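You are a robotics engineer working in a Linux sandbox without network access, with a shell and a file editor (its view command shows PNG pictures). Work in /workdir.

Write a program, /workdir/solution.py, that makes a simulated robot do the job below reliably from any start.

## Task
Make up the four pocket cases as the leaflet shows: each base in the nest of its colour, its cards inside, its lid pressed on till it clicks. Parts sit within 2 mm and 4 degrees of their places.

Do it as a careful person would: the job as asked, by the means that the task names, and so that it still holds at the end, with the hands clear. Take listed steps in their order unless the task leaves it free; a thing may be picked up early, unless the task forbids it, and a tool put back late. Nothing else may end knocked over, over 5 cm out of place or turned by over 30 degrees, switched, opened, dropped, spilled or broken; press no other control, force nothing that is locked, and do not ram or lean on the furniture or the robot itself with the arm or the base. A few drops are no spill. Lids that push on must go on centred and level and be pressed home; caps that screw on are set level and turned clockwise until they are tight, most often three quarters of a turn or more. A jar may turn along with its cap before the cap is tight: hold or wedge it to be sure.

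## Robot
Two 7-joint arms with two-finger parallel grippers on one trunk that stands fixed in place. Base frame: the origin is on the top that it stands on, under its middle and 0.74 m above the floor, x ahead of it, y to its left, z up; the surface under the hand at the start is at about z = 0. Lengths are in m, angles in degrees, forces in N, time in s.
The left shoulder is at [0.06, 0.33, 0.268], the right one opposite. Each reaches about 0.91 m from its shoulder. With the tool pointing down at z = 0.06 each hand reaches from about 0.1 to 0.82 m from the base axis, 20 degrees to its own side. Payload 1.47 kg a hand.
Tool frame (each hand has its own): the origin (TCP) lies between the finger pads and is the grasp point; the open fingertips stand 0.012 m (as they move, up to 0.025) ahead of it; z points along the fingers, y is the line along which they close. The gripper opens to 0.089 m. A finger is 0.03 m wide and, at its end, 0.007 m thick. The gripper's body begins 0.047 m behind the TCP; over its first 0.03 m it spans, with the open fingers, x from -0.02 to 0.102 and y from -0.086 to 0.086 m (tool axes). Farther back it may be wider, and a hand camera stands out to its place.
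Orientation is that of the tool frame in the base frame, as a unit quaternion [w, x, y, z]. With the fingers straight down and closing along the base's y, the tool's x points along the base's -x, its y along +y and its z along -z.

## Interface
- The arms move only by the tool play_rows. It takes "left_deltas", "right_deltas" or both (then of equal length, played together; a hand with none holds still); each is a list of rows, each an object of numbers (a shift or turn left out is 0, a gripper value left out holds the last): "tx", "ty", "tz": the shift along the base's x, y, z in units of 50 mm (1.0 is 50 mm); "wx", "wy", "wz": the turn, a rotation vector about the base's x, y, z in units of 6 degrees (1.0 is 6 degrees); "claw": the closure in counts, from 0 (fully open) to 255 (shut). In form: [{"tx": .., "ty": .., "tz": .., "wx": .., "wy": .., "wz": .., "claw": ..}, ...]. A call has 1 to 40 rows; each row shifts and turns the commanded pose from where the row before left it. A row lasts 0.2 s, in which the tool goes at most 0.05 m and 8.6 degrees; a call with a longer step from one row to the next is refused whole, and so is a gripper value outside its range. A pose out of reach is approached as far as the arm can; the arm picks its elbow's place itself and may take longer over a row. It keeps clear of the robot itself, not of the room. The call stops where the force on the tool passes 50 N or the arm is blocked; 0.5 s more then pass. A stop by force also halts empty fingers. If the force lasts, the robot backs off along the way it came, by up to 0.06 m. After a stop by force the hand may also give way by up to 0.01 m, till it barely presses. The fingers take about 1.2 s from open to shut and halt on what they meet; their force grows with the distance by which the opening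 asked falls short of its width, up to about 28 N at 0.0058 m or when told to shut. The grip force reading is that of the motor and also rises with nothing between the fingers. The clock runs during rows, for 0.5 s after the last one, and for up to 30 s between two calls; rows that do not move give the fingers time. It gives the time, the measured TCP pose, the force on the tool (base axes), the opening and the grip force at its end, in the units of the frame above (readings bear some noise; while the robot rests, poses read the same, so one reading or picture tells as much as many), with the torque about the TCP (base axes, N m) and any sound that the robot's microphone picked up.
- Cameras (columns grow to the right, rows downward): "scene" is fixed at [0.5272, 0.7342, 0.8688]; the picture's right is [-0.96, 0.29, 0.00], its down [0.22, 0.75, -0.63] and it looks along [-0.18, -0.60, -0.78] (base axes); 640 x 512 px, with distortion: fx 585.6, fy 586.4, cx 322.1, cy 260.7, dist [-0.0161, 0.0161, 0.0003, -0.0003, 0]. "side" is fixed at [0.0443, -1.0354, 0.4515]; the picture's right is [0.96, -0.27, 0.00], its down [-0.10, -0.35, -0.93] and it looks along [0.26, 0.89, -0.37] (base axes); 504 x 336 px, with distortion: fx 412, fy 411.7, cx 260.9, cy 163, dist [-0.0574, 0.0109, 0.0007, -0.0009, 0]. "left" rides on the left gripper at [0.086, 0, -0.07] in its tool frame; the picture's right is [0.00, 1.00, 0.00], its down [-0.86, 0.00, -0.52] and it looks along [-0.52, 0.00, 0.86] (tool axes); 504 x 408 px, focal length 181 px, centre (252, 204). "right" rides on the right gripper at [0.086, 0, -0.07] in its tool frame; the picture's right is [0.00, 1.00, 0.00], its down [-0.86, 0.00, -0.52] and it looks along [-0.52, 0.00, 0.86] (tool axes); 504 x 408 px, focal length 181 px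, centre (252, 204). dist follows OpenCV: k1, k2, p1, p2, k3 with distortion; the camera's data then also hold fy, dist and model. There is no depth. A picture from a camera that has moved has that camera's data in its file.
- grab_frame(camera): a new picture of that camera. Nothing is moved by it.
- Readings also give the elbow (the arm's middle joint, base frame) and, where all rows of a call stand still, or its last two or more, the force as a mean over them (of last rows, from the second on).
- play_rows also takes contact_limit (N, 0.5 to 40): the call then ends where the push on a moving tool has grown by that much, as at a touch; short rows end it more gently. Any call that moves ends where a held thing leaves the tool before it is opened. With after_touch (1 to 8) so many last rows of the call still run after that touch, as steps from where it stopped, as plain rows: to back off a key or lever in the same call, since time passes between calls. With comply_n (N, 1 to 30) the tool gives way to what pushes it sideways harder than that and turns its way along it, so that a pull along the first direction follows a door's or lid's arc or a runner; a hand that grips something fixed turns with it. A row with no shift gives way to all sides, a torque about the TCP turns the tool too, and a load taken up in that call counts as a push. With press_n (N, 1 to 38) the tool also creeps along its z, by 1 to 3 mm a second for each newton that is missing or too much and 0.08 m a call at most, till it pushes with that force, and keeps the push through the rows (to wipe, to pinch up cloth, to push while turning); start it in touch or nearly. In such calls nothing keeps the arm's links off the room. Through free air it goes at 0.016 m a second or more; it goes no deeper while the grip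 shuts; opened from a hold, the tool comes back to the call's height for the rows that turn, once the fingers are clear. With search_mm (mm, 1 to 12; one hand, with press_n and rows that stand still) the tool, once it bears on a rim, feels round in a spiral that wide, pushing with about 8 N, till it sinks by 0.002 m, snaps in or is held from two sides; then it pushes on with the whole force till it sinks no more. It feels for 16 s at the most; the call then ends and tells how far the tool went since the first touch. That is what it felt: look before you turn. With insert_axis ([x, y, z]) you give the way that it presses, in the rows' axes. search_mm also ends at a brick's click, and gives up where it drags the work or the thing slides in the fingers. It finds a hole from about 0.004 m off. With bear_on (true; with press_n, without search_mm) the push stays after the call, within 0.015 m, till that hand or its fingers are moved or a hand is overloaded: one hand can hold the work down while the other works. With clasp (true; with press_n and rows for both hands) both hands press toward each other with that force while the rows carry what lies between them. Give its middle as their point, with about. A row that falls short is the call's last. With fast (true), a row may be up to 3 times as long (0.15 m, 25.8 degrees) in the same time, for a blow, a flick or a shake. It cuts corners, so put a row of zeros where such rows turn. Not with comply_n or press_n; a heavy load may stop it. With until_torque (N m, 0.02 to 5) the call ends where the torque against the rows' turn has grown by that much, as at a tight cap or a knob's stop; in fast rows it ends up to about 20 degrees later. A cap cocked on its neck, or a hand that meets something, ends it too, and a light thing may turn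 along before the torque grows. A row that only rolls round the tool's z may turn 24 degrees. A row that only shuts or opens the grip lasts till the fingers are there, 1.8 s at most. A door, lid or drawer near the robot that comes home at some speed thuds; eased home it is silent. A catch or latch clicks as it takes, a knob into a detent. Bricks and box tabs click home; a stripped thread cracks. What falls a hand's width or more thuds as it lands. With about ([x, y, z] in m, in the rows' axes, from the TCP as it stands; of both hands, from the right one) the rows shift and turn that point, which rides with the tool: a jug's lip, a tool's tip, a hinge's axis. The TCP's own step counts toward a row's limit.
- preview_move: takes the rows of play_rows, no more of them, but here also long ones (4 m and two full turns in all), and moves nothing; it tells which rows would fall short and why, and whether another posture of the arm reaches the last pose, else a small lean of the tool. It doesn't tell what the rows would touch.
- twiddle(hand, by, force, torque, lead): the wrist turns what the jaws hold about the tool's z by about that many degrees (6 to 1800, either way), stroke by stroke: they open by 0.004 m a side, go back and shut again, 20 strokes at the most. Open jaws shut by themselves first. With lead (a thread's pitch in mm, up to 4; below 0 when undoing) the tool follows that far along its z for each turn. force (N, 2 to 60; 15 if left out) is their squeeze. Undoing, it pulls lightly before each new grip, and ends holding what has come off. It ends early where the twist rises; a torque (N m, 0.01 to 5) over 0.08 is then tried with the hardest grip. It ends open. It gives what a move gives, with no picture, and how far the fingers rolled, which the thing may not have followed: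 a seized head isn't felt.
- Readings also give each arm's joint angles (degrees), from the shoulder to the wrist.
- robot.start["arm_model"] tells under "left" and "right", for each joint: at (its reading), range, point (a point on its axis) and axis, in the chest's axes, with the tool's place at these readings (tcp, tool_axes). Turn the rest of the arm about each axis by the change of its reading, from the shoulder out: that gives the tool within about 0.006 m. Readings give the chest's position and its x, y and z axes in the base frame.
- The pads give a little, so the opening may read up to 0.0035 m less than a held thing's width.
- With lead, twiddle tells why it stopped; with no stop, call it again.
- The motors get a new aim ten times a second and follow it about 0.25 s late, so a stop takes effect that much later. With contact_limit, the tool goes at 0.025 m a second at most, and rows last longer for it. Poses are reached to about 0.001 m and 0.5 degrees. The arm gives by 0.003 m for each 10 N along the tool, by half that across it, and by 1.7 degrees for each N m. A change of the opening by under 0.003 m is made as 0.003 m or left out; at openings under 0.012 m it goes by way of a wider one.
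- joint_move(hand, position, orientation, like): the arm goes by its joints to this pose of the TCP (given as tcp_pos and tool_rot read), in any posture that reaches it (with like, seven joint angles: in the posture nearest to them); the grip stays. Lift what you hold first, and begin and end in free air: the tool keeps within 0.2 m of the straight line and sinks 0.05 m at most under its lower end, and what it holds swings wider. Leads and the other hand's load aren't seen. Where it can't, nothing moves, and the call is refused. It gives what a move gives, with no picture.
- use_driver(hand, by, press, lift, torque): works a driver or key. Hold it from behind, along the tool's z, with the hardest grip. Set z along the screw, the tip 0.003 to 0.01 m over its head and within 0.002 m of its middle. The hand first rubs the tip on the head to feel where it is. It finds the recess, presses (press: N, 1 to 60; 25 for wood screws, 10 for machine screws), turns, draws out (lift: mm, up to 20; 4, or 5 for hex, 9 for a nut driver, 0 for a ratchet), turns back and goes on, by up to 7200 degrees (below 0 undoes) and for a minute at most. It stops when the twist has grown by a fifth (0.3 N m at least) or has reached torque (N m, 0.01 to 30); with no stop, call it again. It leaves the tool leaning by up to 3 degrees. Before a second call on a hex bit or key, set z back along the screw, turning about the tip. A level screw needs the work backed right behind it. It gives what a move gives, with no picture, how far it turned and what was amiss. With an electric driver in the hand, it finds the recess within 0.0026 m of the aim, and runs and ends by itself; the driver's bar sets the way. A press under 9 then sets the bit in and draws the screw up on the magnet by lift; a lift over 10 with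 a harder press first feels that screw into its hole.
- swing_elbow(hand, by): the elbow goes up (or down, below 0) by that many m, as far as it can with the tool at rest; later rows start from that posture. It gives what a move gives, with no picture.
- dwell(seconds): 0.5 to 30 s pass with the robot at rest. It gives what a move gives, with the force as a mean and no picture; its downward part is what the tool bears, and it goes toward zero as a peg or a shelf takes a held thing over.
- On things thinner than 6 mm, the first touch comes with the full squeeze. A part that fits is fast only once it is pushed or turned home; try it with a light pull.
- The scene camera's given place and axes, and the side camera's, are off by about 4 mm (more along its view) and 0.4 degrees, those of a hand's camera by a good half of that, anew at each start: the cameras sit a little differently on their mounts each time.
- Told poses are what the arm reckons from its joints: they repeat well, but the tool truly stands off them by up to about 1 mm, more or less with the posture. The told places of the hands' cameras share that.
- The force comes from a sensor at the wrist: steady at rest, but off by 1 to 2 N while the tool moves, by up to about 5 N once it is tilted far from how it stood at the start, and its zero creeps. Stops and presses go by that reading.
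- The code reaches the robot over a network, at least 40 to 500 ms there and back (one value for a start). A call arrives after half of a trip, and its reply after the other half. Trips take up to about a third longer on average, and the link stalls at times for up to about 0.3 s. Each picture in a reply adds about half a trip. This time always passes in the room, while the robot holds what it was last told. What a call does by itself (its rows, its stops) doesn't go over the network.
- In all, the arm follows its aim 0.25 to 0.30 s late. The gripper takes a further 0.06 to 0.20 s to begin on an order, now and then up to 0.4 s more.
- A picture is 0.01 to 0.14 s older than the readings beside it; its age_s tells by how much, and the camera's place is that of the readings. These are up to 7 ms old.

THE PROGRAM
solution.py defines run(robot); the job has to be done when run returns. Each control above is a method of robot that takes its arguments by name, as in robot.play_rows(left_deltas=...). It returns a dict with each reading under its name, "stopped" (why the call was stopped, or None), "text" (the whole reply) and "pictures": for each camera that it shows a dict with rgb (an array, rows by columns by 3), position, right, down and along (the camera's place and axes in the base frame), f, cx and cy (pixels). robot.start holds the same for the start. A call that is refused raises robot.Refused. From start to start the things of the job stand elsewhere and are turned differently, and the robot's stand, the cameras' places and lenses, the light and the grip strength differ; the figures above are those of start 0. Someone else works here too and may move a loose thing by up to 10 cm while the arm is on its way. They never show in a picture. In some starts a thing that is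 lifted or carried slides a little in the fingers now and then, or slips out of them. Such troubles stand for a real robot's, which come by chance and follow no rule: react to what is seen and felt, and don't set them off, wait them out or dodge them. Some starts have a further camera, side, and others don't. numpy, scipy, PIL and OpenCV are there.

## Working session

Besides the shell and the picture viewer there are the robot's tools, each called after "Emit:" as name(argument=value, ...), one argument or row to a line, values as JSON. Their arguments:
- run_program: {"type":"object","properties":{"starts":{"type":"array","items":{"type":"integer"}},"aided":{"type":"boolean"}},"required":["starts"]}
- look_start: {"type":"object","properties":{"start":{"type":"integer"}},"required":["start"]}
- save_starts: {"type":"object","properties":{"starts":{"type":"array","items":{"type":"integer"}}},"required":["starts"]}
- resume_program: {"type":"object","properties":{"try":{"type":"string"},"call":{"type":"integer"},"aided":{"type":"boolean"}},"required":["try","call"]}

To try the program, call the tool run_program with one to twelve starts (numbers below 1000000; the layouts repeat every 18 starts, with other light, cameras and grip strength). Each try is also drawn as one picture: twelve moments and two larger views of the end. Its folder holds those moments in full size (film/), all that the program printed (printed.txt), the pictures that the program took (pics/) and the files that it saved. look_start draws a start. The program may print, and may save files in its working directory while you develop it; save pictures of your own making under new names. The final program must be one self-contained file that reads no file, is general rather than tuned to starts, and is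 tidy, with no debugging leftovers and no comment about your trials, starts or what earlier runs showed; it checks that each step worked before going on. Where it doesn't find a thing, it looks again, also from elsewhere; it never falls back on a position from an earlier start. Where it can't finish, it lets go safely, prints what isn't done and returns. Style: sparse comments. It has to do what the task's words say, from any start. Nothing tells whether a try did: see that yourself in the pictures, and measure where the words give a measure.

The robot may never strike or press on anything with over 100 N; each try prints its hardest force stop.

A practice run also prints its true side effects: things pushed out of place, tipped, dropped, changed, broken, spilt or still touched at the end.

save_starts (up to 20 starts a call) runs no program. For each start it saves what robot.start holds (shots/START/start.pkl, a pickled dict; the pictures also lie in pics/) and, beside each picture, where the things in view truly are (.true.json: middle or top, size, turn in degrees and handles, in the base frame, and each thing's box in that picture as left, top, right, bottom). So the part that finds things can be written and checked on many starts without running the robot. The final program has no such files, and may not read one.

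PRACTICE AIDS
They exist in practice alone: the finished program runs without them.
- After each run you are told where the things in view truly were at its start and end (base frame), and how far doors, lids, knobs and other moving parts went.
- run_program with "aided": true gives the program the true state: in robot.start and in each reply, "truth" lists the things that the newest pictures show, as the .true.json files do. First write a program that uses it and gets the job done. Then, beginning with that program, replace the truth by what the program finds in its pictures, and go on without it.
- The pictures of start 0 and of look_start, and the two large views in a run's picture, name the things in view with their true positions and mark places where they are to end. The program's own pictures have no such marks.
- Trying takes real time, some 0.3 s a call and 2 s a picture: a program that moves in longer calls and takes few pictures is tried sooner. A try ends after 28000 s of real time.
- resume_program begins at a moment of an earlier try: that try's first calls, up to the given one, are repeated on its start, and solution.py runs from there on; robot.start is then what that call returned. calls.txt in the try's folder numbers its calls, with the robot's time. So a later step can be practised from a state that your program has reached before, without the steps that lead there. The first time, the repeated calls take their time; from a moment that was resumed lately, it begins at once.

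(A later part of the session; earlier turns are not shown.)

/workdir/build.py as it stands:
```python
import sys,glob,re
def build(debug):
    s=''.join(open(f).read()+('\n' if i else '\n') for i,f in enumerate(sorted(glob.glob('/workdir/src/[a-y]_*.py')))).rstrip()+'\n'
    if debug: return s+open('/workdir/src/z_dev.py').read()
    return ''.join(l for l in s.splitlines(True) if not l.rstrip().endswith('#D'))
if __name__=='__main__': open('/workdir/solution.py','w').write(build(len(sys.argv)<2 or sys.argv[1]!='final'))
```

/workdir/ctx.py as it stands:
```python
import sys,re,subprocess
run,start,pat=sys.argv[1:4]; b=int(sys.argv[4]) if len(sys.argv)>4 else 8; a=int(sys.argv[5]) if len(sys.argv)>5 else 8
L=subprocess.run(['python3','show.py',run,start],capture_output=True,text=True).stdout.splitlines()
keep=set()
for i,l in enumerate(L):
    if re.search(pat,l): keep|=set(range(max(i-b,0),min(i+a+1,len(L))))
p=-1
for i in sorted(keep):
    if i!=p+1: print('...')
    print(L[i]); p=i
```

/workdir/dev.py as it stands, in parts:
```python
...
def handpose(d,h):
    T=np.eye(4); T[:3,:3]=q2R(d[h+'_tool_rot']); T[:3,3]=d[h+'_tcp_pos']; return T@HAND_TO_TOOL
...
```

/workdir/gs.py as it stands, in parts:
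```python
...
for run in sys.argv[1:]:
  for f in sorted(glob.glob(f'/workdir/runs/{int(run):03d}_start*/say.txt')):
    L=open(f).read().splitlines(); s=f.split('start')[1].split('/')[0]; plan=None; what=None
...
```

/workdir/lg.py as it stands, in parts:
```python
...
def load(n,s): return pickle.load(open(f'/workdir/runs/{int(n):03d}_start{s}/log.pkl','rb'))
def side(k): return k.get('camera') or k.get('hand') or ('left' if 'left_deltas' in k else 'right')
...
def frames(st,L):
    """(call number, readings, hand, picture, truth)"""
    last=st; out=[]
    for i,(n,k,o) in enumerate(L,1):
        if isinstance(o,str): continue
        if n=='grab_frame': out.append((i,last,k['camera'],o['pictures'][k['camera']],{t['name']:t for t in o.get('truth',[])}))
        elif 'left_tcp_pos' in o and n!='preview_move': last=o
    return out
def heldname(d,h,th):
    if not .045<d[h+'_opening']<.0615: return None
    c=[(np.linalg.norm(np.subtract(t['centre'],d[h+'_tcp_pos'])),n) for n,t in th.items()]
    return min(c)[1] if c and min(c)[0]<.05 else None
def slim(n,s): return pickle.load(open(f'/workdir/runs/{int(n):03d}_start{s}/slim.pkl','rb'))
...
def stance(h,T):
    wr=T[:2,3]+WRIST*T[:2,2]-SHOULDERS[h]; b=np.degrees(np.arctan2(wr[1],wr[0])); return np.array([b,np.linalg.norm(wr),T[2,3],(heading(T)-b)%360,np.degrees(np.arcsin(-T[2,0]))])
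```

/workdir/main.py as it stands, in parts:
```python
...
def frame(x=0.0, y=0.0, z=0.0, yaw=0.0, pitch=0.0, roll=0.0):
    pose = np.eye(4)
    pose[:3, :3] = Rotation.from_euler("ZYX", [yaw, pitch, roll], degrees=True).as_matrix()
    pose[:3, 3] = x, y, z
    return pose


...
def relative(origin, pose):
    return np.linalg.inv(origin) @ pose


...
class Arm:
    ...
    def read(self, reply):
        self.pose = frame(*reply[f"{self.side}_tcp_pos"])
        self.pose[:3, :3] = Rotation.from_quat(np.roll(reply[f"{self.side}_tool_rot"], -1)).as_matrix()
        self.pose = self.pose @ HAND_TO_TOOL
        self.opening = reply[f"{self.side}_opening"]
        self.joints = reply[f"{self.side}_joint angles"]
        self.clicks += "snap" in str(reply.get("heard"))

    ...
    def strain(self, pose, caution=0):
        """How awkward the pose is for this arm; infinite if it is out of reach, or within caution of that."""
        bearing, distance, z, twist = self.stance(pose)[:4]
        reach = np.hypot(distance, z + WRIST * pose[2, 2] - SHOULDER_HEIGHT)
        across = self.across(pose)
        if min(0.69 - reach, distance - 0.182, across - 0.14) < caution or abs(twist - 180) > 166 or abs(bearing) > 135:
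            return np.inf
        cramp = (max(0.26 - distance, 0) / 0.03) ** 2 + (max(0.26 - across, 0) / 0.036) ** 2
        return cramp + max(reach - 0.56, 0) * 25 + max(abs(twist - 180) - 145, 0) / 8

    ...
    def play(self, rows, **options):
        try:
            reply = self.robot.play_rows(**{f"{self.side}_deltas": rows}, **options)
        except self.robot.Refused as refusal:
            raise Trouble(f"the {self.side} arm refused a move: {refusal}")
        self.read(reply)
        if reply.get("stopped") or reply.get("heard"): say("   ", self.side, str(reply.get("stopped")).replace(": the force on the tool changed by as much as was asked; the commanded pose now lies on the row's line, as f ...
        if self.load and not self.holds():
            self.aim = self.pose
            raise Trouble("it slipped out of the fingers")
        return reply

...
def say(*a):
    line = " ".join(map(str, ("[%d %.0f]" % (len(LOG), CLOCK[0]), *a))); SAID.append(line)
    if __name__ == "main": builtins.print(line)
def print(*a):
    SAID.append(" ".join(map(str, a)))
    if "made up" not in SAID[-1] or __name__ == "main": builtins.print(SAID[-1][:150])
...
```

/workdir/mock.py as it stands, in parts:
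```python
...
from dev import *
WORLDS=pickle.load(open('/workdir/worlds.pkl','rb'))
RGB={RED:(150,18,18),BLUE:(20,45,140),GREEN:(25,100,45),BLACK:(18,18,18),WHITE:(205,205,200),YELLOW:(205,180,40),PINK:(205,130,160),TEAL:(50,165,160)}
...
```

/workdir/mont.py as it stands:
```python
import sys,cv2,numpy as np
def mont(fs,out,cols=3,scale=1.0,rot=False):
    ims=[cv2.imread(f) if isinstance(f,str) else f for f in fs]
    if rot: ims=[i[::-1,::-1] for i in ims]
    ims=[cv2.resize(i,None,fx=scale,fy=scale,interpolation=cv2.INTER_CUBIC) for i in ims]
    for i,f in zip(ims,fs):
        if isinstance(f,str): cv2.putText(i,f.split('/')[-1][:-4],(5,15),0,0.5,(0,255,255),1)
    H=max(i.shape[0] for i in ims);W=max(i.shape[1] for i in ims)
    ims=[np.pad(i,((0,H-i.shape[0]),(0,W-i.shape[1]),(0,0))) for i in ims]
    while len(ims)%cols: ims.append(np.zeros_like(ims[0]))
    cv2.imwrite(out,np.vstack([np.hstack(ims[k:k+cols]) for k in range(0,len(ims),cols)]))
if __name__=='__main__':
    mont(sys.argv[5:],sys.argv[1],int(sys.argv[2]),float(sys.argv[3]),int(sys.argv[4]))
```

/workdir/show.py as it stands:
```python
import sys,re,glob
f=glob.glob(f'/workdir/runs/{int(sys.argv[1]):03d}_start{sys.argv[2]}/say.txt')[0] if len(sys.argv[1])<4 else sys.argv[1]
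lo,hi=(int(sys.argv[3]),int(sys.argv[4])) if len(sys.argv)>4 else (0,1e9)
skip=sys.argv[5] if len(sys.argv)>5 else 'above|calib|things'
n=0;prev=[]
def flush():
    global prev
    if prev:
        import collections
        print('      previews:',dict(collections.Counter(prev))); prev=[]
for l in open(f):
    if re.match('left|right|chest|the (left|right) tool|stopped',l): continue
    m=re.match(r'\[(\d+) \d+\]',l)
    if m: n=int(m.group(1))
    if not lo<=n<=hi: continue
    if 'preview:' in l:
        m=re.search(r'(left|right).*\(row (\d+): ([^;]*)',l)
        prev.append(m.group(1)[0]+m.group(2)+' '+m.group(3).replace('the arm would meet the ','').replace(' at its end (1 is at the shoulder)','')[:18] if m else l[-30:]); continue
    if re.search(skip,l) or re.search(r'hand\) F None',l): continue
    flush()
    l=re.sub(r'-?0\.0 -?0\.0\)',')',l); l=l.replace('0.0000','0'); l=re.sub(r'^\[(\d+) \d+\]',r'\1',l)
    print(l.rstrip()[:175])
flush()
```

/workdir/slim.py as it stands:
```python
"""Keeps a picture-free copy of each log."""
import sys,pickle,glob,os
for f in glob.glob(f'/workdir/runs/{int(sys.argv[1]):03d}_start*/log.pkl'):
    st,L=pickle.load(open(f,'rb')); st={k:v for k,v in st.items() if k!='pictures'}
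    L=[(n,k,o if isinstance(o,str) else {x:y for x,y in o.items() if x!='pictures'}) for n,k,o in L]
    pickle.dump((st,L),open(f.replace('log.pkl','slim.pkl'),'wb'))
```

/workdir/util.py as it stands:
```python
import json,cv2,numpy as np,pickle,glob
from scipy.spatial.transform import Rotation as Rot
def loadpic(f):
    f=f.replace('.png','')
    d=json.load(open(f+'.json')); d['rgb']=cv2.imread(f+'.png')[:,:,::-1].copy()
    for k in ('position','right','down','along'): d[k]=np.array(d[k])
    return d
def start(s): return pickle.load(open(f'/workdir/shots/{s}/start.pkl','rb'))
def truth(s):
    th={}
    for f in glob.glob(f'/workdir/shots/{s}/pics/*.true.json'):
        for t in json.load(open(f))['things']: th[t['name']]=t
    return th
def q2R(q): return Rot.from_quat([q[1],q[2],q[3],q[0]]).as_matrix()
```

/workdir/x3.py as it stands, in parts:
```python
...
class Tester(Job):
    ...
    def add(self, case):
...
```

```bash
cd /workdir; python3 slim.py 18; cat tr.py; for s in 26 0 4 5 9 12 14 15; do grep -E "DRAG|dragged|EXPECT|stray" runs/018_start$s/say.txt | head -12 | python3 -c "
import sys,re
import numpy as np
L=sys.stdin.read().splitlines(); out=[]
for i,l in enumerate(L):
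    if 'EXPECT' in l and 'dragged' in L[i-1] and 'stray' in L[i+1]:
        f=lambda t:np.array([float(x) for x in re.findall(r'-?\d+\.\d+',t)])
        a=f(L[i-2].split('(')[1]); e=f(l.split('EXPECT')[1]); r=f(L[i+1].split('(')[1])
        out.append('%s want %.0f got %.0f miss %.0f dyaw %.0f'%(L[i-2].split()[3],1000*np.linalg.norm(e-a[:2]),1000*np.linalg.norm(r[:2]-a[:2]),1000*np.linalg.norm(r[:2]-e),(r[3]-a[3]+90)%180-90))
print($s,out)"; done; python3 show.py 18 15 95 140 | head -40
```

```text
from lg import *
n,s,name=sys.argv[1],int(sys.argv[2]),sys.argv[3]
st,L=load(n,s); prev=None
for i,(nm,k,o) in enumerate(L,1):
    if nm=='grab_frame':
        for t in o.get('truth',[]):
            if t['name'].replace('pocket case ','').replace('card ','')==name:
                cur=(t['centre'],t['yaw'],t['tilt'])
                if prev is None or np.linalg.norm(np.subtract(cur[0],prev[0]))>.0025 or abs(cur[2]-prev[2])>1: print(i,*cur,end=' | '); prev=cur
print()
26 ['base want 120 got 122 miss 2 dyaw -0', 'card want 25 got 22 miss 3 dyaw 2', 'lid want 50 got 46 miss 5 dyaw 0']
0 ['base want 120 got 116 miss 4 dyaw 2', 'lid want 50 got 49 miss 2 dyaw 0']
4 ['base want 25 got 24 miss 3 dyaw -0', 'card want 25 got 19 miss 6 dyaw 2', 'lid want 50 got 46 miss 4 dyaw -0']
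5 ['base want 25 got 21 miss 4 dyaw 0', 'card want 25 got 20 miss 5 dyaw 0', 'lid want 25 got 20 miss 5 dyaw 2']
9 ['base want 25 got 23 miss 2 dyaw -0', 'card want 25 got 22 miss 3 dyaw 1', 'lid want 50 got 46 miss 4 dyaw 0']
12 ['base want 25 got 22 miss 3 dyaw -0', 'card want 25 got 21 miss 5 dyaw 0', 'lid want 25 got 24 miss 2 dyaw -0']
14 ['base want 25 got 25 miss 0 dyaw 0', 'card want 50 got 46 miss 4 dyaw 0', 'lid want 50 got 50 miss 2 dyaw 0']
15 ['base want 25 got 26 miss 3 dyaw 0', 'card want 25 got 24 miss 2 dyaw 0', 'lid want 50 got 46 miss 4 dyaw -0']
96 plan right (0.5300 -0.4611 0 | 83.0 ) grip (0.0 0.0 29.0 | 0.0 ) 0.074 turn 180 ev 0.6 w 1.9 [-15.58   0.49  98.62]
100 DRAG lid (0.5306 -0.4615 0.0003 | 83.2 )
107   dragged (0.5306 -0.4615 0.0495 | 83.2 ) (0.5115 -0.4153 0.0495 | 83.2 ) (0.5139 -0.4164 0.0507 | 83.2 -0.0 -0.3)
108 EXPECT [ 0.51145119 -0.41526215]
117   stray (0.5149 -0.4181 0.0006 | 83.1 0.3 -0.2) score 0.92 sup 0.85
117 == base red
121 plan left (0.0974 -0.2161 -0 | 12.5 ) grip (10.9 0.0 33.8 | 0.0 3) 0.075 turn None ev -1.7 w 2.0 [-71.94   0.54  84.44]
135 lookout left [-75.     0.42   0.24  45.  ] 12
138 lookout left [-75.     0.42   0.24 135.  ] 13
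```

```bash
cd /workdir; cat > calls.py <<'E'
from lg import *
s,L=slim(sys.argv[1],sys.argv[2])
for i in range(int(sys.argv[3])-1,min(int(sys.argv[4]),len(L))):
    n,k,o=L[i]; h=side(k); rows=k.get(h+'_deltas') or []
    if isinstance(o,str): print(i+1,n,h,'REFUSED',o[:120]); continue
    if n=='preview_move': print(i+1,'preview',h[0],len(rows),o['text'].replace(' hand would fall short','')[:110]); continue
    if n=='grab_frame': print(i+1,'pic',h[0]); continue
    T=handpose(o,h); print(i+1,n[:5],h[0],len(rows),T[:3,3].round(3),stance(h,T)[[0,1,3,4]].round(2),'J',np.round(o[h+'_joint angles']).astype(int),'op %.4f'%o[h+'_opening'],'F',o[h+'_ft_force'] if np.abs(o[h+'_ft_force']).max()>2.5 else '',str(o.get('stopped') or '')[:90].replace(' hand): the force on the tool changed by as much as was asked; the commanded',' F'),o.get('heard') or '','REACH' if 'out of reach' in o['text'] else '')
E
python3 show.py 18 15 120 215 | head -32; python3 calls.py 18 15 119 128; python3 tr.py 18 15 "red base"
```

```text
121 plan left (0.0974 -0.2161 -0 | 12.5 ) grip (10.9 0.0 33.8 | 0.0 3) 0.075 turn None ev -1.7 w 2.0 [-71.94   0.54  84.44]
135 lookout left [-75.     0.42   0.24  45.  ] 12
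138 lookout left [-75.     0.42   0.24 135.  ] 13
144 lookout right [-100.      0.28    0.24  270.  ] 11
148 lookout right [ 25.     0.28   0.24 270.  ] 12
152 lookout right [ 50.     0.28   0.24 225.  ] 12
158 lookout left [ 75.     0.28   0.24 225.  ] 11
162 lookout right [-75.     0.42   0.24 135.  ] 11
167 lookout right [ 75.     0.42   0.24 135.  ] 12
170 lookout right [ 75.     0.42   0.24 225.  ] 12
173 lookout right [ 75.     0.28   0.24 225.  ] 11
176 lookout right [25.    0.28  0.24 90.  ] 13
182 lookout left [100.     0.28   0.24 270.  ] 12
186 lookout left [-25.     0.28   0.24 270.  ] 11
189 lookout left [  0.     0.42   0.24 270.  ] 11
197 lookout right [ 0.    0.55  0.24 45.  ] 11
200 lookout right [-25.     0.55   0.24  45.  ] 11
206 lookout left [ 75.     0.42   0.24 225.  ] 11
210 lookout left [-75.     0.28   0.24 135.  ] 11
119 swing r 0 [ 0.148 -0.741  0.149] [-77.89   0.42 210.5    0.05] J [-40  -4 -38 135  -4  49 -28] op 0.0887 F    REACH
120 joint r 0 [ 0.148 -0.741  0.149] [-77.87   0.42 210.48   0.05] J [-73  -3  -5 135   0  49 -30] op 0.0887 F    
121 preview l 17 every row is in reach
122 play_ l 38 [ 0.108 -0.214  0.091] [-71.96   0.54  84.72  29.99] J [ 24  43  58 111  -8  45 -88] op 0.0744 F    REACH
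123 play_ l 4 [ 0.108 -0.213  0.141] [-71.9    0.54  84.66  29.99] J [ 21  38  63 109  -5  51 -87] op 0.0744 F    
124 swing l 0 [ 0.108 -0.214  0.141] [-71.91   0.54  84.17  30.09] J [  44   25   34  108   21   54 -104] op 0.0744 F    REACH
125 joint l 0 [ 0.108 -0.213  0.141] [-71.88   0.54  84.69  30.07] J [  51   23   26  108   25   54 -107] op 0.0744 F    
126 preview l 3 every row is in reach
127 play_ l 3 [ 0.108 -0.214  0.079] [-71.92   0.54  84.43  29.98] J [  52   30   26  110   24   47 -110] op 0.0744 F    
128 swing l 0 [ 0.108 -0.213  0.079] [-71.91   0.54  84.42  29.98] J [  52   30   26  110   24   47 -110] op 0.0744 F    REACH
8 [0.096, -0.217, 0.009] -78.0 0 | 130 [0.064, -0.296, 0.009] -81.0 0 | 
```

```bash
cd /workdir; python3 show.py 18 15 211 420 "above|calib|things|lookout" | head -24; python3 - <<'E'
from lg import *
s,L=slim(18,15)
print(len(L))
E
python3 calls.py 18 15 300 400 | grep -v "pic" | awk '!/preview/ || c++<12' | tail -32
```

```text
247   stray (0.0651 -0.2957 -0.0007 | -170.4 0.0 -0.1) score 0.55 sup 0.52
256   stray (0.4341 0.0173 0.0056 | -96.2 -36.0 49.8) score 0.38 sup 0.31
384   stray (0.0661 -0.2901 0.0204 | 18.3 -19.6 -21.2) score 0.23 sup 0.38
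      previews: {'l10 other arm': 1}
red base: it wasn't found
400 == base blue
blue base: there is no way there for the left arm
400 == base blue
blue base: there is no way there for the left arm
400 == base blue
blue base: there is no way there for the left arm
400 == base blue
blue base: there is no way there for the left arm
400 == base blue
blue base: there is no way there for the left arm
400 == base blue
blue base: there is no way there for the left arm
400 == base blue
blue base: there is no way there for the left arm
400 == base blue
blue base: there is no way there for the left arm
400 == base blue
blue base: there is no way there for the left arm
400 == base blue
400
338 joint l 0 [0.559 0.098 0.24 ] [-24.84   0.55 314.53   0.06] J [ 26  15  -2  96   1  69 134] op 0.0744 F    
340 preview l 10 every row is in reach
341 play_ l 10 [ 0.413 -0.091  0.24 ] [-50.03   0.55 269.91   0.11] J [37 15 15 96 -4 69 93] op 0.0744 F    
343 preview l 10 every row is in reach
344 play_ l 10 [0.133 0.06  0.24 ] [-74.72   0.28 269.78  -0.14] J [ 52 -42  18 148  13  72  77] op 0.0744 F    
346 preview l 19 every row is in reach
347 play_ l 19 [0.132 0.059 0.24 ] [-74.89   0.28 134.9    0.04] J [ 84 -39  -8 148  -5  71 -40] op 0.0744 F    
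350 play_ l 13 [0.133 0.059 0.24 ] [-74.9    0.28  44.78   0.11] J [ 106  -44  -25  148  -18   74 -118] op 0.0744 F    
351 swing l 0 [0.132 0.059 0.24 ] [-74.88   0.28  44.86   0.22] J [  80  -39   -4  149   -2   71 -132] op 0.0744 F    REACH
354 play_ l 7 [ 0.25  -0.137  0.12 ] [-67.77   0.51  37.65   0.22] J [  76   14   -8  118    3   48 -144] op 0.0883 F    
357 play_ l 13 [ 0.262 -0.156  0.12 ] [-67.39   0.53 127.65  -0.06] J [ 85  19 -19 112   8  50 -58] op 0.0883 F    
360 play_ l 13 [ 0.285 -0.158  0.121] [-65.07   0.54 215.05  -0.16] J [ 97  24 -35 110  17  52  23] op 0.0883 F    
361 swing l 0 [ 0.285 -0.158  0.12 ] [-65.15   0.54 215.03  -0.19] J [ 82  21 -18 110   9  51  29] op 0.0883 F    REACH
364 play_ l 5 [ 0.164 -0.107  0.12 ] [-76.56   0.45 226.43  -0.08] J [ 91   5 -14 130   2  45  45] op 0.0883 F    
367 play_ l 5 [ 0.157 -0.012  0.12 ] [-74.1    0.36 253.99  -0.11] J [ 87 -12 -13 149  -4  43  77] op 0.0883 F    
370 play_ l 13 [ 0.057 -0.112  0.12 ] [-90.5    0.44 180.5   -0.08] J [ 95   4  -5 132   0  45   0] op 0.0883 F    
373 play_ l 5 [-0.087 -0.117  0.119] [-108.28    0.47  168.18   -0.1 ] J [ 36  36  80 123 -43  58  19] op 0.0883 F    
374 swing l 0 [-0.087 -0.117  0.119] [-108.27    0.47  168.17    0.06] J [ 35  36  80 123 -43  58  19] op 0.0883 F    REACH
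375 joint_move left REFUSED it found no way there; nothing moved
378 play_ l 17 [-0.078 -0.14   0.12 ] [-106.41    0.49  286.64   -0.  ] J [ 53  20  57 121 -22  50 123] op 0.0883 F    
379 swing l 0 [-0.078 -0.14   0.12 ] [-106.4     0.49  286.52   -0.  ] J [ 62  17  47 121 -16  48 118] op 0.0883 F    REACH
380 joint l 0 [-0.078 -0.14   0.12 ] [-106.39    0.49  286.51    0.11] J [108  12  -2 121   0  47 106] op 0.0883 F    
383 play_ l 9 [ 0.072 -0.117  0.12 ] [-88.41   0.45 208.56   0.02] J [ 91   4  -3 131   1  44  28] op 0.0883 F    
386 play_ l 16 [-0.065 -0.234  0.119] [-102.5     0.58  132.52    0.03] J [ 64  36  47  98 -30  59 -28] op 0.0883 F    
387 swing l 0 [-0.065 -0.234  0.12 ] [-102.53    0.58  132.55    0.06] J [ 78  30  29  99 -17  55 -36] op 0.0883 F    REACH
388 joint l 0 [-0.065 -0.234  0.121] [-102.42    0.58  132.55   -0.06] J [100  27   3  99  -1  54 -46] op 0.0883 F    
391 play_ l 12 [-0.087 -0.27   0.119] [-103.78    0.62  163.62   -0.1 ] J [ 69  46  49  85 -36  66   4] op 0.0883 F    
392 swing l 0 [-0.087 -0.27   0.12 ] [-103.74    0.62  163.59   -0.  ] J [ 86  37  23  87 -15  60  -7] op 0.0883 F    REACH
393 joint l 0 [-0.086 -0.27   0.12 ] [-103.63    0.62  163.38    0.04] J [102  35   2  87  -1  59 -16] op 0.0883 F    
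397 play_ l 12 [-0.066 -0.233  0.2  ] [-102.56    0.58  132.46   -0.03] J [ 56  36  61  91 -33  72 -27] op 0.0883 F    
398 swing l 0 [-0.065 -0.234  0.2  ] [-102.53    0.58  132.44   -0.  ] J [ 74  26  36  92 -16  67 -37] op 0.0883 F    REACH
399 joint l 0 [-0.065 -0.234  0.2  ] [-102.46    0.58  132.36    0.05] J [100  22   3  93  -1  65 -47] op 0.0883 F    
```

```bash
cd /workdir; cat > pic.py <<'E'
"""pic.py RUN START call,call,... [zoom]: the pictures of these calls, side by side."""
from lg import *
st,L=load(sys.argv[1],sys.argv[2]); want=list(map(int,sys.argv[3].split(','))); F=frames(st,L); ims=[]
for w in want:
    i,d,h,p,th=min(F,key=lambda f:abs(f[0]-w)); im=(255*(np.asarray(p['rgb'])[:340,:,::-1]/255)**.7).astype('u1').copy()
    cv2.putText(im,f'{i} {h}',(4,14),0,.5,(0,255,255),1); ims.append(im)
while len(ims)%2: ims.append(0*ims[0])
im=np.vstack([np.hstack(ims[i:i+2]) for i in range(0,len(ims),2)])
cv2.imwrite('a.png',cv2.resize(im,None,fx=float(sys.argv[4]) if len(sys.argv)>4 else 1,fy=float(sys.argv[4]) if len(sys.argv)>4 else 1,interpolation=cv2.INTER_CUBIC))
E
python3 pic.py 18 15 130,241,244,247
```

```text
(no output)
```

View /workdir/a.png

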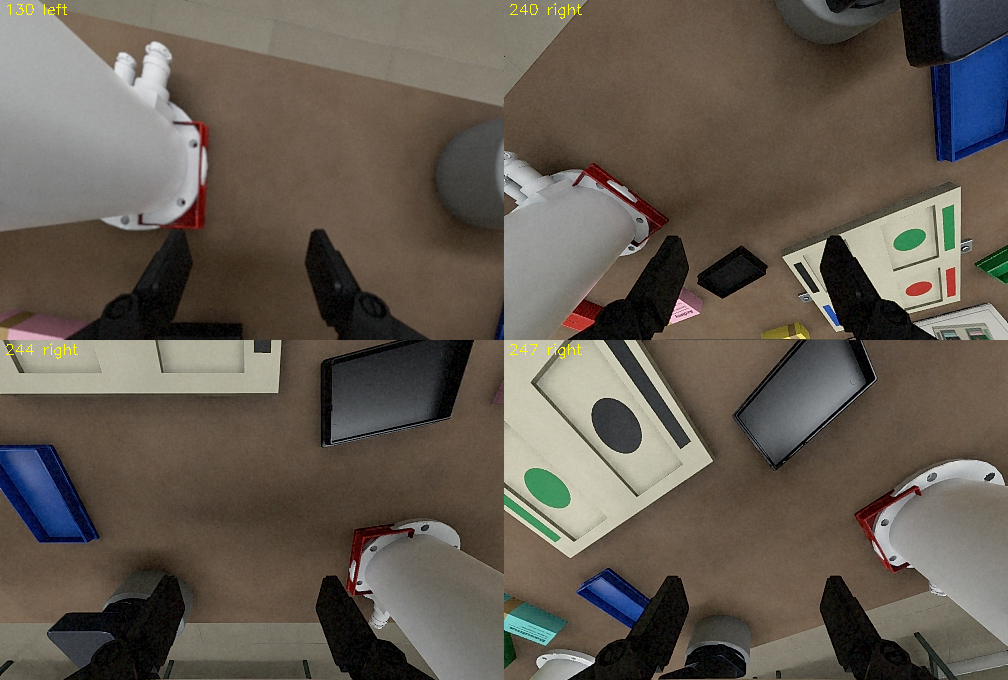

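```bash
cd /workdir; python3 ctx.py 18 9 "red lid: it slipped" 4 44 | grep -v "== lid"; python3 tr.py 18 9 "red lid" | tail -c 700;  python3 tr.py 18 9 "red base" | tail -c 300
```

```text
...
399 plan right (0.3571 -0.4891 0.0001 | 52.7 ) grip (0.0 0.0 29.0 | 0.0 ) 0.074 turn 180 ev 6.2 w 2.0 [-28.18   0.34  80.85]
407   in hand 0.0592 (0.5 0.1 -0.8 | 0.2 -0.1 -0.2) sup 0.78 sc 0.62
407   FORCED DROP
red lid: it slipped out of the fingers
421   stray (0.4158 0.0029 0.0148 | 179.6 -0.9 -0.6) score 0.86 sup 0.54
422 plan right (0.4158 0.0029 0.0148 | 179.6 -0.9 -0.6) grip (0.0 0.0 41.0 | -20.0 ) 0.089 turn None ev 100.0 w 10.0 [ 42.45   0.49 117.13]
427   rode up 0.0319 (-0.7 -12.7 15.2 | 1.7 0.3 -1.3)
429   rode up 0.0 (-0.2 -15.8 17.8 | 2.4 0.1 -1.2)
red lid: the fingers didn't shut on it
442   stray (0.4171 0.0036 0.0198 | 1.6 -1.1 -0.9) score 0.77 sup 0.42
443 plan right (0.4171 0.0036 0.0198 | 1.6 -1.1 -0.9) grip (0.0 0.0 41.0 | 180.0 ) 0.074 turn None ev 100.0 w 10.0 [ 43.85   0.49 137.75]
448   rode up 0.0089 (0.2 -15.0 13.8 | 0.3 0.6 -1.4)
450   rode up 0.0 (0.3 -15.3 14.1 | 0.3 0.6 -1.5)
red lid: the fingers didn't shut on it
463   stray (0.4167 0.0029 0.0146 | 0.5 1.4 2.5) score 0.86 sup 0.55
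464 plan right (0.4167 0.0029 0.0146 | 0.5 1.4 2.5) grip (-11.0 0.0 41.0 | 160.0 ) 0.089 turn None ev 100.0 w 10.0 [ 42.22   0.48 118.28]
469   rode up 0.0544 (0.2 5.3 5.8 | 0.5 0.2 0.7)
471     right None snap [ 0.4054 -0.0072  0.0651] [-0.5, -1.6, 3.6]
471   rode up 0.0 (-1.1 7.9 9.6 | 0.8 0.4 0.8)
473     right stopped in row 1 (right hand): the held thing left the tool; the commanded pose is now the measured one None [ 0.4056 -0.0071  0.0654] [0.0, -0.2, 1.1]
red lid: the fingers didn't shut on it
484   stray (0.4167 0.0025 0.0155 | -0.3 0.8 0.4) score 0.85 sup 0.50
485 plan right (0.4167 0.0025 0.0155 | -0.3 0.8 0.4) grip (0.0 0.0 41.0 | -160.0 ) 0.089 turn None ev 100.0 w 10.0 [ 42.52   0.49 157.23]
490     right stopped in row 1 (right hand): the held thing left the tool; the commanded pose is now the measured one None [0.4214 0.0017 0.0652] [-0.8, 0.7, 1.4]
490   rode up 0.0 (-3.6 1.8 8.7 | -0.4 0.8 0.3)
492   rode up 0.0 (-4.0 2.0 8.5 | -0.4 0.8 0.3)
red lid: the fingers didn't shut on it
507   stray (0.4168 0.0017 0.0148 | -0.6 0.9 0.0) score 0.86 sup 0.52
508 plan right (0.4168 0.0017 0.0148 | -0.6 0.9 0.0) grip (0.0 0.0 41.0 | -20.0 ) 0.089 turn None ev 100.0 w 10.0 [ 42.55   0.49 296.89]
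513   rode up 0.0208 (0.8 17.6 18.8 | 2.0 -0.7 2.6)
515   rode up 0.0228 (0.6 17.6 17.6 | 1.7 -0.8 2.5)
red lid: the fingers didn't shut on it
528   stray (0.4172 0.0035 0.0156 | -179.9 -0.5 -2.7) score 0.84 sup 0.59
529 plan right (0.4172 0.0035 0.0156 | -179.9 -0.5 -2.7) grip (14.6 2.6 29.5 | 10.0 45.0 -0.0) 0.081 turn None ev 100.0 w 10.0 [ 59.36   0.34 127.93]
538   set down (0.4200 0.1500 0.0104 | -179.9 -0.1 0.0)
542 plan right (0.4212 0.1513 -0.0001 | -179.7 ) grip (0.0 0.0 29.0 | 0.0 ) 0.074 turn 180 ev 4.3 w 2.8 [ 53.11   0.6  127.23]
549   in hand 0.0592 (1.8 -0.0 -0.6 | 0.0 0.1 0.1) sup 0.38 sc 0.33
551   hover jig (-0.2 0.1 -0.1 | -0.0 ) part (-0.0 0.0 0.0 | -0.1 ) [0.38 0.32]
553   down [0. 0.] (-0.5 -0.2 -1.3 | -0.1 )
559   pressed (-0.8 -0.1 3.4 | -0.0 0.7 -0.1) 0
562   pressed (-0.3 -0.3 3.4 | -0.2 0.3 0.1) 0
6 [0.356, -0.489, 0.013] 143.0 0 | 415 [0.417, 0.002, 0.028] -90.0 0 | 436 [0.417, 0.0, 0.032] -90.0 7 | 457 [0.418, 0.002, 0.028] -90.0 0 | 537 [0.424, 0.15, 0.057] -94.0 8 | 541 [0.423, 0.15, 0.019] -90.0 0 | 551 [0.421, 0.002, 0.068] -90.0 0 | 556 [0.42, 0.003, 0.031] -90.0 3 | 
6 [0.193, -0.207, 0.009] 69.0 0 | 147 [0.417, 0.003, 0.035] 90.0 0 | 154 [0.417, 0.002, 0.018] 90.0 0 | 537 [0.425, 0.15, 0.047] 86.0 8 | 541 [0.423, 0.15, 0.009] 90.0 0 | 551 [0.42, 0.002, 0.058] 90.0 0 | 556 [0.421, 0.002, 0.02] 90.0 3 | 
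```

```bash
cd /workdir; python3 ctx.py 18 12 "green lid: it slipped" 3 9 | grep -v "== lid" | cut -c1-140| head -50; python3 tr.py 18 12 "green lid" | tail -c 700;  python3 tr.py 18 12 "green base" | tail -c 300
```

```text
...
337 plan left (0.3630 0.6295 0.0003 | -168.6 ) grip (0.0 0.0 29.0 | 0.0 ) 0.074 turn 180 ev 5.1 w 3.7 [ 44.66   0.43 146.77]
345   in hand 0.0592 (-0.2 0.0 -0.4 | 0.1 0.1 -0.0) sup 0.67 sc 0.68
345   FORCED DROP
green lid: it slipped out of the fingers
358   stray (0.2943 0.2007 0.0155 | 179.6 -0.5 0.1) score 0.87 sup 0.68
359 plan left (0.2943 0.2007 0.0155 | 179.6 -0.5 0.1) grip (0.0 0.0 41.0 | 20.0 ) 0.089 turn None ev 100.0 w 10.0 [-28.5    0.27 228.07]
364     left None snap [0.2978 0.1989 0.064 ] [0.3, 1.5, 14.6]
364   rode up 0.0 (-2.3 2.9 7.6 | 0.1 0.5 0.2)
366   rode up 0.0 (-2.1 2.6 7.9 | 0.1 0.5 0.2)
green lid: the fingers didn't shut on it
379   stray (0.2936 0.2023 0.0148 | -0.1 0.4 0.0) score 0.87 sup 0.56
...
401 plan left (0.2947 0.2024 0.0138 | 179.9 0.5 0.4) grip (0.0 0.0 41.0 | -160.0 ) 0.089 turn None ev 100.0 w 10.0 [-28.38   0.26  48.26]
409     left stopped in row 3 (left hand): the held thing left the tool; the commanded pose is now the measured one None [0.2988 0.2157 0.10
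green lid: it slipped out of the fingers
420   stray (0.2890 0.2015 0.0170 | -179.7 -3.1 0.8) score 0.80 sup 0.73
421 plan left (0.2890 0.2015 0.0170 | -179.7 -3.1 0.8) grip (11.0 0.0 41.0 | 10.0 ) 0.081 turn None ev 100.0 w 10.0 [-28.1    0.26 218.4 ]
green lid: it slipped out of the fingers
441   stray (0.3004 0.3369 0.0045 | 179.8 -0.9 -0.4) score 0.77 sup 0.75
442 plan left (0.3004 0.3369 0.0045 | 179.8 -0.9 -0.4) grip (0.0 0.0 29.0 | 0.0 ) 0.074 turn None ev 100.0 w 10.0 [  1.18   0.24 178.6 ]
451   set down (0.3007 0.3902 0.0053 | 180.0 -0.3 0.0)
455 plan left (0.2996 0.3904 0.0001 | -178.1 ) grip (0.0 0.0 29.0 | 0.0 ) 0.074 turn 180 ev 3.8 w 3.3 [ 14.16   0.25 167.75]
461   in hand 0.0604 (1.5 0.4 -0.0 | 0.2 0.0 -0.1) sup 0.41 sc 0.46
461   FORCED DROP
green lid: it slipped out of the fingers
473   stray (0.3238 0.3319 0.0051 | 4.3 0.4 -0.2) score 0.83 sup 0.67
474 plan left (0.3238 0.3319 0.0051 | 4.3 0.4 -0.2) grip (0.0 0.0 29.0 | 180.0 ) 0.074 turn None ev 100.0 w 10.0 [  0.69   0.27 183.66]
483   set down (0.3304 0.3902 0.0053 | 0.1 0.2 -0.2)
487 plan left (0.3285 0.3912 -0.0001 | 0.3 ) grip (0.0 0.0 29.0 | 180.0 ) 0.074 turn 0 ev 4.0 w 4.0 [ 12.85   0.28 167.4 ]
493   in hand 0.0604 (-1.6 -0.6 -0.0 | -0.0 0.1 0.1) sup 0.40 sc 0.46
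493   FORCED DROP
green lid: it slipped out of the fingers
506   stray (0.3309 0.3005 0.0067 | 10.1 -0.4 -7.6) score 0.86 sup 0.69
507 plan left (0.3309 0.3005 0.0067 | 10.1 -0.4 -7.6) grip (0.0 0.0 29.0 | 180.0 ) 0.074 turn None ev 100.0 w 10.0 [  1.36   0.26 188.79]
514   FORCED DROP
While letting go: it slipped out of the fingers
526   stray (0.3389 0.3135 0.0047 | 5.8 0.8 -0.5) score 0.86 sup 0.76
      previews: {"l10 robot's body": 1, "l9 robot's body": 1}
529 plan left (0.1263 -0.1907 0 | -92.3 ) grip (-5.4 0.0 28.2 | 180.0 15.0 0.0) 0.074 turn None ev 4.4 w 0.5 [-81.3    0.46 168.98]
6 [0.362, 0.629, 0.013] 101.0 0 | 352 [0.294, 0.201, 0.028] 90.0 0 | 414 [0.289, 0.202, 0.03] 90.0 3 | 429 [0.297, 0.329, 0.055] 85.0 3 | 435 [0.3, 0.336, 0.018] 89.0 0 | 450 [0.299, 0.39, 0.058] 90.0 1 | 454 [0.3, 0.39, 0.018] 90.0 0 | 467 [0.323, 0.332, 0.018] 94.0 0 | 482 [0.328, 0.39, 0.057] 90.0 0 | 486 [0.329, 0.39, 0.018] 90.0 0 | 499 [0.33, 0.302, 0.02] 100.0 6 | 520 [0.339, 0.314, 0.018] 96.0 0 | 594 [0.389, 0.36, 0.058] 90.0 1 | 598 [0.389, 0.36, 0.018] 90.0 0 | 607 [0.299, 0.203, 0.066] 88.0 0 | 612 [0.3, 0.202, 0.032] 88.0 0 | 
, 0.332, 0.009] 94.0 0 | 482 [0.328, 0.39, 0.048] 90.0 0 | 486 [0.329, 0.39, 0.009] 90.0 0 | 499 [0.33, 0.301, 0.011] 100.0 6 | 520 [0.339, 0.314, 0.009] 96.0 0 | 594 [0.389, 0.36, 0.048] 90.0 1 | 598 [0.389, 0.36, 0.009] 90.0 0 | 607 [0.299, 0.203, 0.056] 88.0 0 | 612 [0.3, 0.202, 0.023] 88.0 0 | 
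```

```bash
cd /workdir; python3 ctx.py 18 4 "red lid: it slipped" 3 34 | grep -v "== lid" | cut -c1-150; python3 tr.py 18 4 "red lid" | tail -c 400; for s in 0 5; do grep -E "== lid|pressed|snap" runs/018_start$s/say.txt | tail -12 | cut -c1-120; done; N=$(grep -A12 "red lid: it slipped" runs/018_start4/say.txt | grep stray | head -1 | sed 's/\[\([0-9]*\).*/\1/'); python3 pic.py 18 4 $((N-6)),$((N-3)),$N,$((N+30))
```

```text
...
495 plan right (0.3331 -0.6247 0.0001 | 105.7 ) grip (0.0 0.0 29.0 | 0.0 ) 0.074 turn 180 ev 7.8 w 4.3 [-47.18   0.4  152.9 ]
501   in hand 0.0591 (0.3 0.1 -0.2 | 0.1 -0.3 -0.2) sup 0.69 sc 0.57
501   FORCED DROP
red lid: it slipped out of the fingers
515   stray (0.3169 -0.1676 0.0291 | -1.8 1.1 -28.4) score 0.80 sup 0.72
528   dragged (0.3177 -0.1557 0.0753 | -1.2 ) (0.2377 -0.1557 0.0753 | -1.2 ) (0.2383 -0.1562 0.0687 | -1.3 -0.3 -0.1)
red lid: neither hand can take it as it lies
538   stray (0.2916 -0.1787 0.0269 | 2.0 0.1 -23.4) score 0.77 sup 0.70
539 plan left (0.2916 -0.1787 0.0269 | 2.0 0.1 -23.4) grip (0.0 0.0 41.0 | 180.0 ) 0.068 turn None ev 100.0 w 10.0 [-59.97   0.46 242.01]
red lid: the fingers met something
554   stray (0.2913 -0.1787 0.0260 | -178.1 -0.5 22.3) score 0.85 sup 0.76
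555 plan left (0.2913 -0.1787 0.0260 | -178.1 -0.5 22.3) grip (0.0 0.0 41.0 | 180.0 ) 0.068 turn None ev 100.0 w 10.0 [-60.04   0.46  61.95]
red lid: the fingers met something
570   stray (0.2917 -0.1783 0.0262 | -178.1 0.6 23.0) score 0.89 sup 0.80
571 plan left (0.2917 -0.1783 0.0262 | -178.1 0.6 23.0) grip (-11.0 0.0 41.0 | 0.0 ) 0.068 turn None ev 100.0 w 10.0 [-59.16   0.46 241.07]
red lid: the fingers met something
586   stray (0.2914 -0.1786 0.0259 | 1.9 0.6 -22.5) score 0.85 sup 0.74
587 plan left (0.2914 -0.1786 0.0259 | 1.9 0.6 -22.5) grip (-11.0 0.0 41.0 | 0.0 ) 0.068 turn None ev 100.0 w 10.0 [-61.16   0.46  63.04]
red lid: the fingers met something
602   stray (0.2918 -0.1785 0.0260 | -178.1 0.2 23.1) score 0.89 sup 0.74
603 plan left (0.2918 -0.1785 0.0260 | -178.1 0.2 23.1) grip (33.0 0.0 29.0 | 0.0 ) 0.064 turn None ev 100.0 w 10.0 [-64.19   0.45 246.07]
red lid: the fingers met something
618   stray (0.2967 -0.1419 0.0134 | 176.1 -13.6 -59.6) score 0.56 sup 0.42
621 lookout left [-75.     0.42   0.24  90.  ] 1
628 lookout right [-100.      0.28    0.24   90.  ] 1
632 lookout right [75.    0.28  0.24 90.  ] 1
635 lookout right [25.    0.28  0.24 90.  ] 1
641 lookout left [50.    0.28  0.24 90.  ] 1
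646 lookout left [  0.     0.55   0.24 180.  ] 1
649 lookout left [-75.     0.28   0.24 135.  ] 2
657 lookout right [-25.     0.55   0.24 225.  ] 1
6 [0.333, -0.624, 0.013] -164.0 0 | 509 [0.317, -0.161, 0.04] -91.0 28 | 532 [0.292, -0.173, 0.037] -88.0 23 | 612 [0.292, -0.159, 0.044] 87.0 90 | 1054 [0.315, -0.138, 0.046] 90.0 110 | 
[654 1183] == lid red
[671 1220]     right stopped in row 14 (right hand) F snap [0.419  0.0016 0.0631] [-0.6, -0.6, 3.3]
[671 1220]   pressed (-1.6 -0.4 -1.2 | 0.0 -0.0 -0.1) 1
[672 1221] == lid black
[689 1255]     right stopped in row 12 (right hand) F snap [ 0.2938 -0.1015  0.0635] [-0.9, -1.3, 3.8]
[689 1255]   pressed (-1.1 -0.6 -0.8 | 0.2 0.1 -0.1) 1
[690 1256] == lid blue
[715 1307]     left stopped in row 14 (left hand) F snap [ 0.4184 -0.1026  0.0637] [-0.2, -1.0, 1.8]
[715 1307]   pressed (-0.3 1.4 -0.6 | -0.0 0.2 0.3) 1
[716 1308] == lid green
[733 1342]     left stopped in row 12 (left hand) F snap [0.2946 0.0012 0.065 ] [0.2, 0.1, 3.0]
[733 1342]   pressed (-0.7 0.9 0.7 | -0.0 0.1 -0.1) 1
[415 651] == lid red
[449 703]     right stopped in row 13 (right hand) F snap [ 0.4183 -0.0978  0.0644] [-0.1, 0.5, 1.6]
[449 703]   pressed (-1.3 -0.6 0.1 | -0.0 0.2 -0.0) 1
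[450 704] == lid black
[472 739]     right stopped in row 11 (right hand) F snap [ 0.2949 -0.2014  0.0652] [-1.2, -0.3, 3.6]
[472 739]   pressed (-1.2 -0.5 0.9 | -0.0 0.0 0.1) 1
[473 740] == lid green
[496 779]     right stopped in row 12 (right hand) F snap [ 0.2942 -0.0972  0.0642] [-0.9, -0.7, 3.4]
[496 779]   pressed (-0.8 -0.8 -0.1 | 0.0 -0.3 -0.0) 1
[497 780] == lid blue
[520 825]     left stopped in row 16 (left hand) F snap [ 0.4182 -0.2041  0.0641] [-0.9, 2.0, 2.6]
[520 825]   pressed (1.4 -1.6 -0.2 | 0.1 -0.1 -0.2) 1
```

View /workdir/a.png

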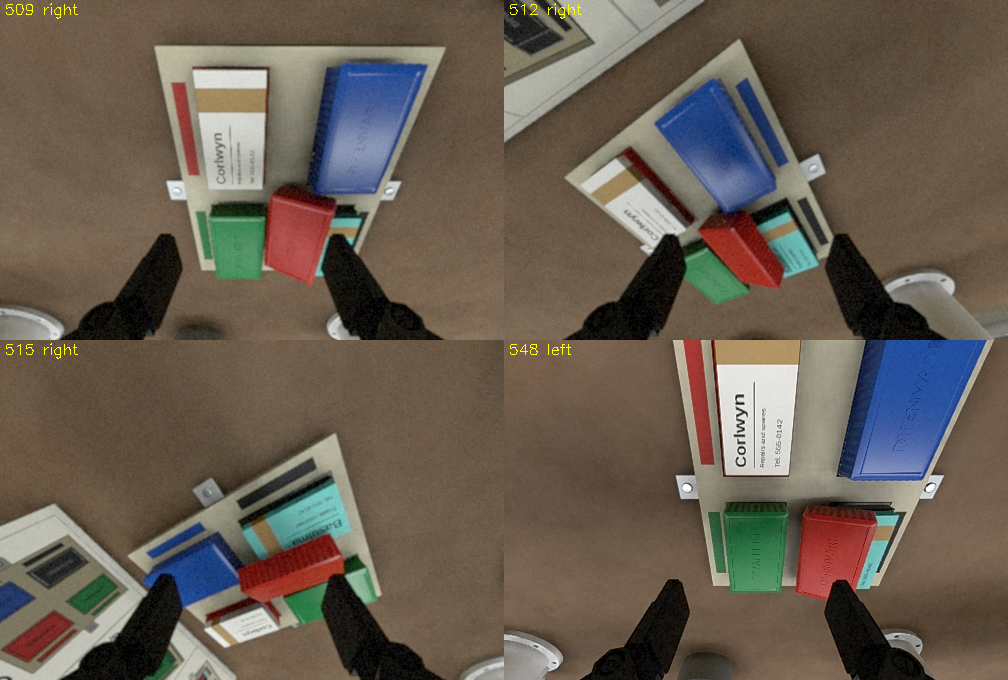

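```bash
cd /workdir; cat > mv.py <<'E'
from dev import *
import re
W=pickle.load(open('worlds.pkl','rb')); C={'red':'white','blue':'yellow','green':'pink','black':'teal'}
for run in sys.argv[1:]:
  for f in sorted(glob.glob(f'/workdir/runs/{int(run):03d}_start*/say.txt')):
    s=int(f.split('start')[1].split('/')[0]); w=W[s%18]; L=open(f).read().splitlines(); what=None; first={}; done=set(); out=[]; slip=False
    for l in L:
        if '] ==' in l: what=l.split('== ')[1]
        if '] plan ' in l and what not in done: first[what]=np.array(l.split('(')[1].split()[:2],float)
        if 'in hand' in l or 'set down' in l or 'slipped' in l or 'dragged' in l: done.add(what)
        if 'slipped' in l: slip=True
        if slip and 'stray' in l:
            slip=False; v=np.array(l.split('(')[1].split(')')[0].replace('|','').split(),float); R=relative(w['jig'],frame(*v[:2]))
            if v[2]>.004: out.append('slip %s z%.0f t%.0f'%(what,v[2]*1000,np.hypot(v[4],v[5])))
            else: out.append('slip')
    for k,p in first.items():
        c=k.split()[-1]; name=f'{C[c]} card pack' if 'pack' in k else f'{c} pocket case {k.split()[0]}'
        d=np.linalg.norm(p-w['th'][name]['centre'][:2])
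        if d>.012: out.append('MOVED %s %.0f'%(k,d*1000))
    print(s,out)
E
python3 mv.py 14 16
```

```text
37 ['MOVED lid green 61']
38 []
39 []
43 ['MOVED base green 15']
44 []
47 []
49 ['MOVED base green 17']
50 []
51 ['MOVED base blue 18']
53 ['MOVED base blue 65', 'MOVED base black 17']
26 ['MOVED base green 21']
39 ['slip', 'slip card pack blue z21 t16']
47 ['slip', 'slip', 'slip']
50 ['slip', 'MOVED base black 20']
53 ['slip', 'slip card pack black z21 t28', 'MOVED base black 16', 'MOVED base green 19', 'MOVED card pack blue 62']
55 ['MOVED base black 51']
56 []
61 ['MOVED lid red 13']
62 ['MOVED base black 18', 'MOVED card pack green 79']
67 ['slip', 'slip base red z25 t13', 'slip', 'slip', 'MOVED base blue 95']
69 ['slip', 'MOVED card pack black 96']
71 ['MOVED base red 17', 'MOVED base black 17', 'MOVED base green 19']
```

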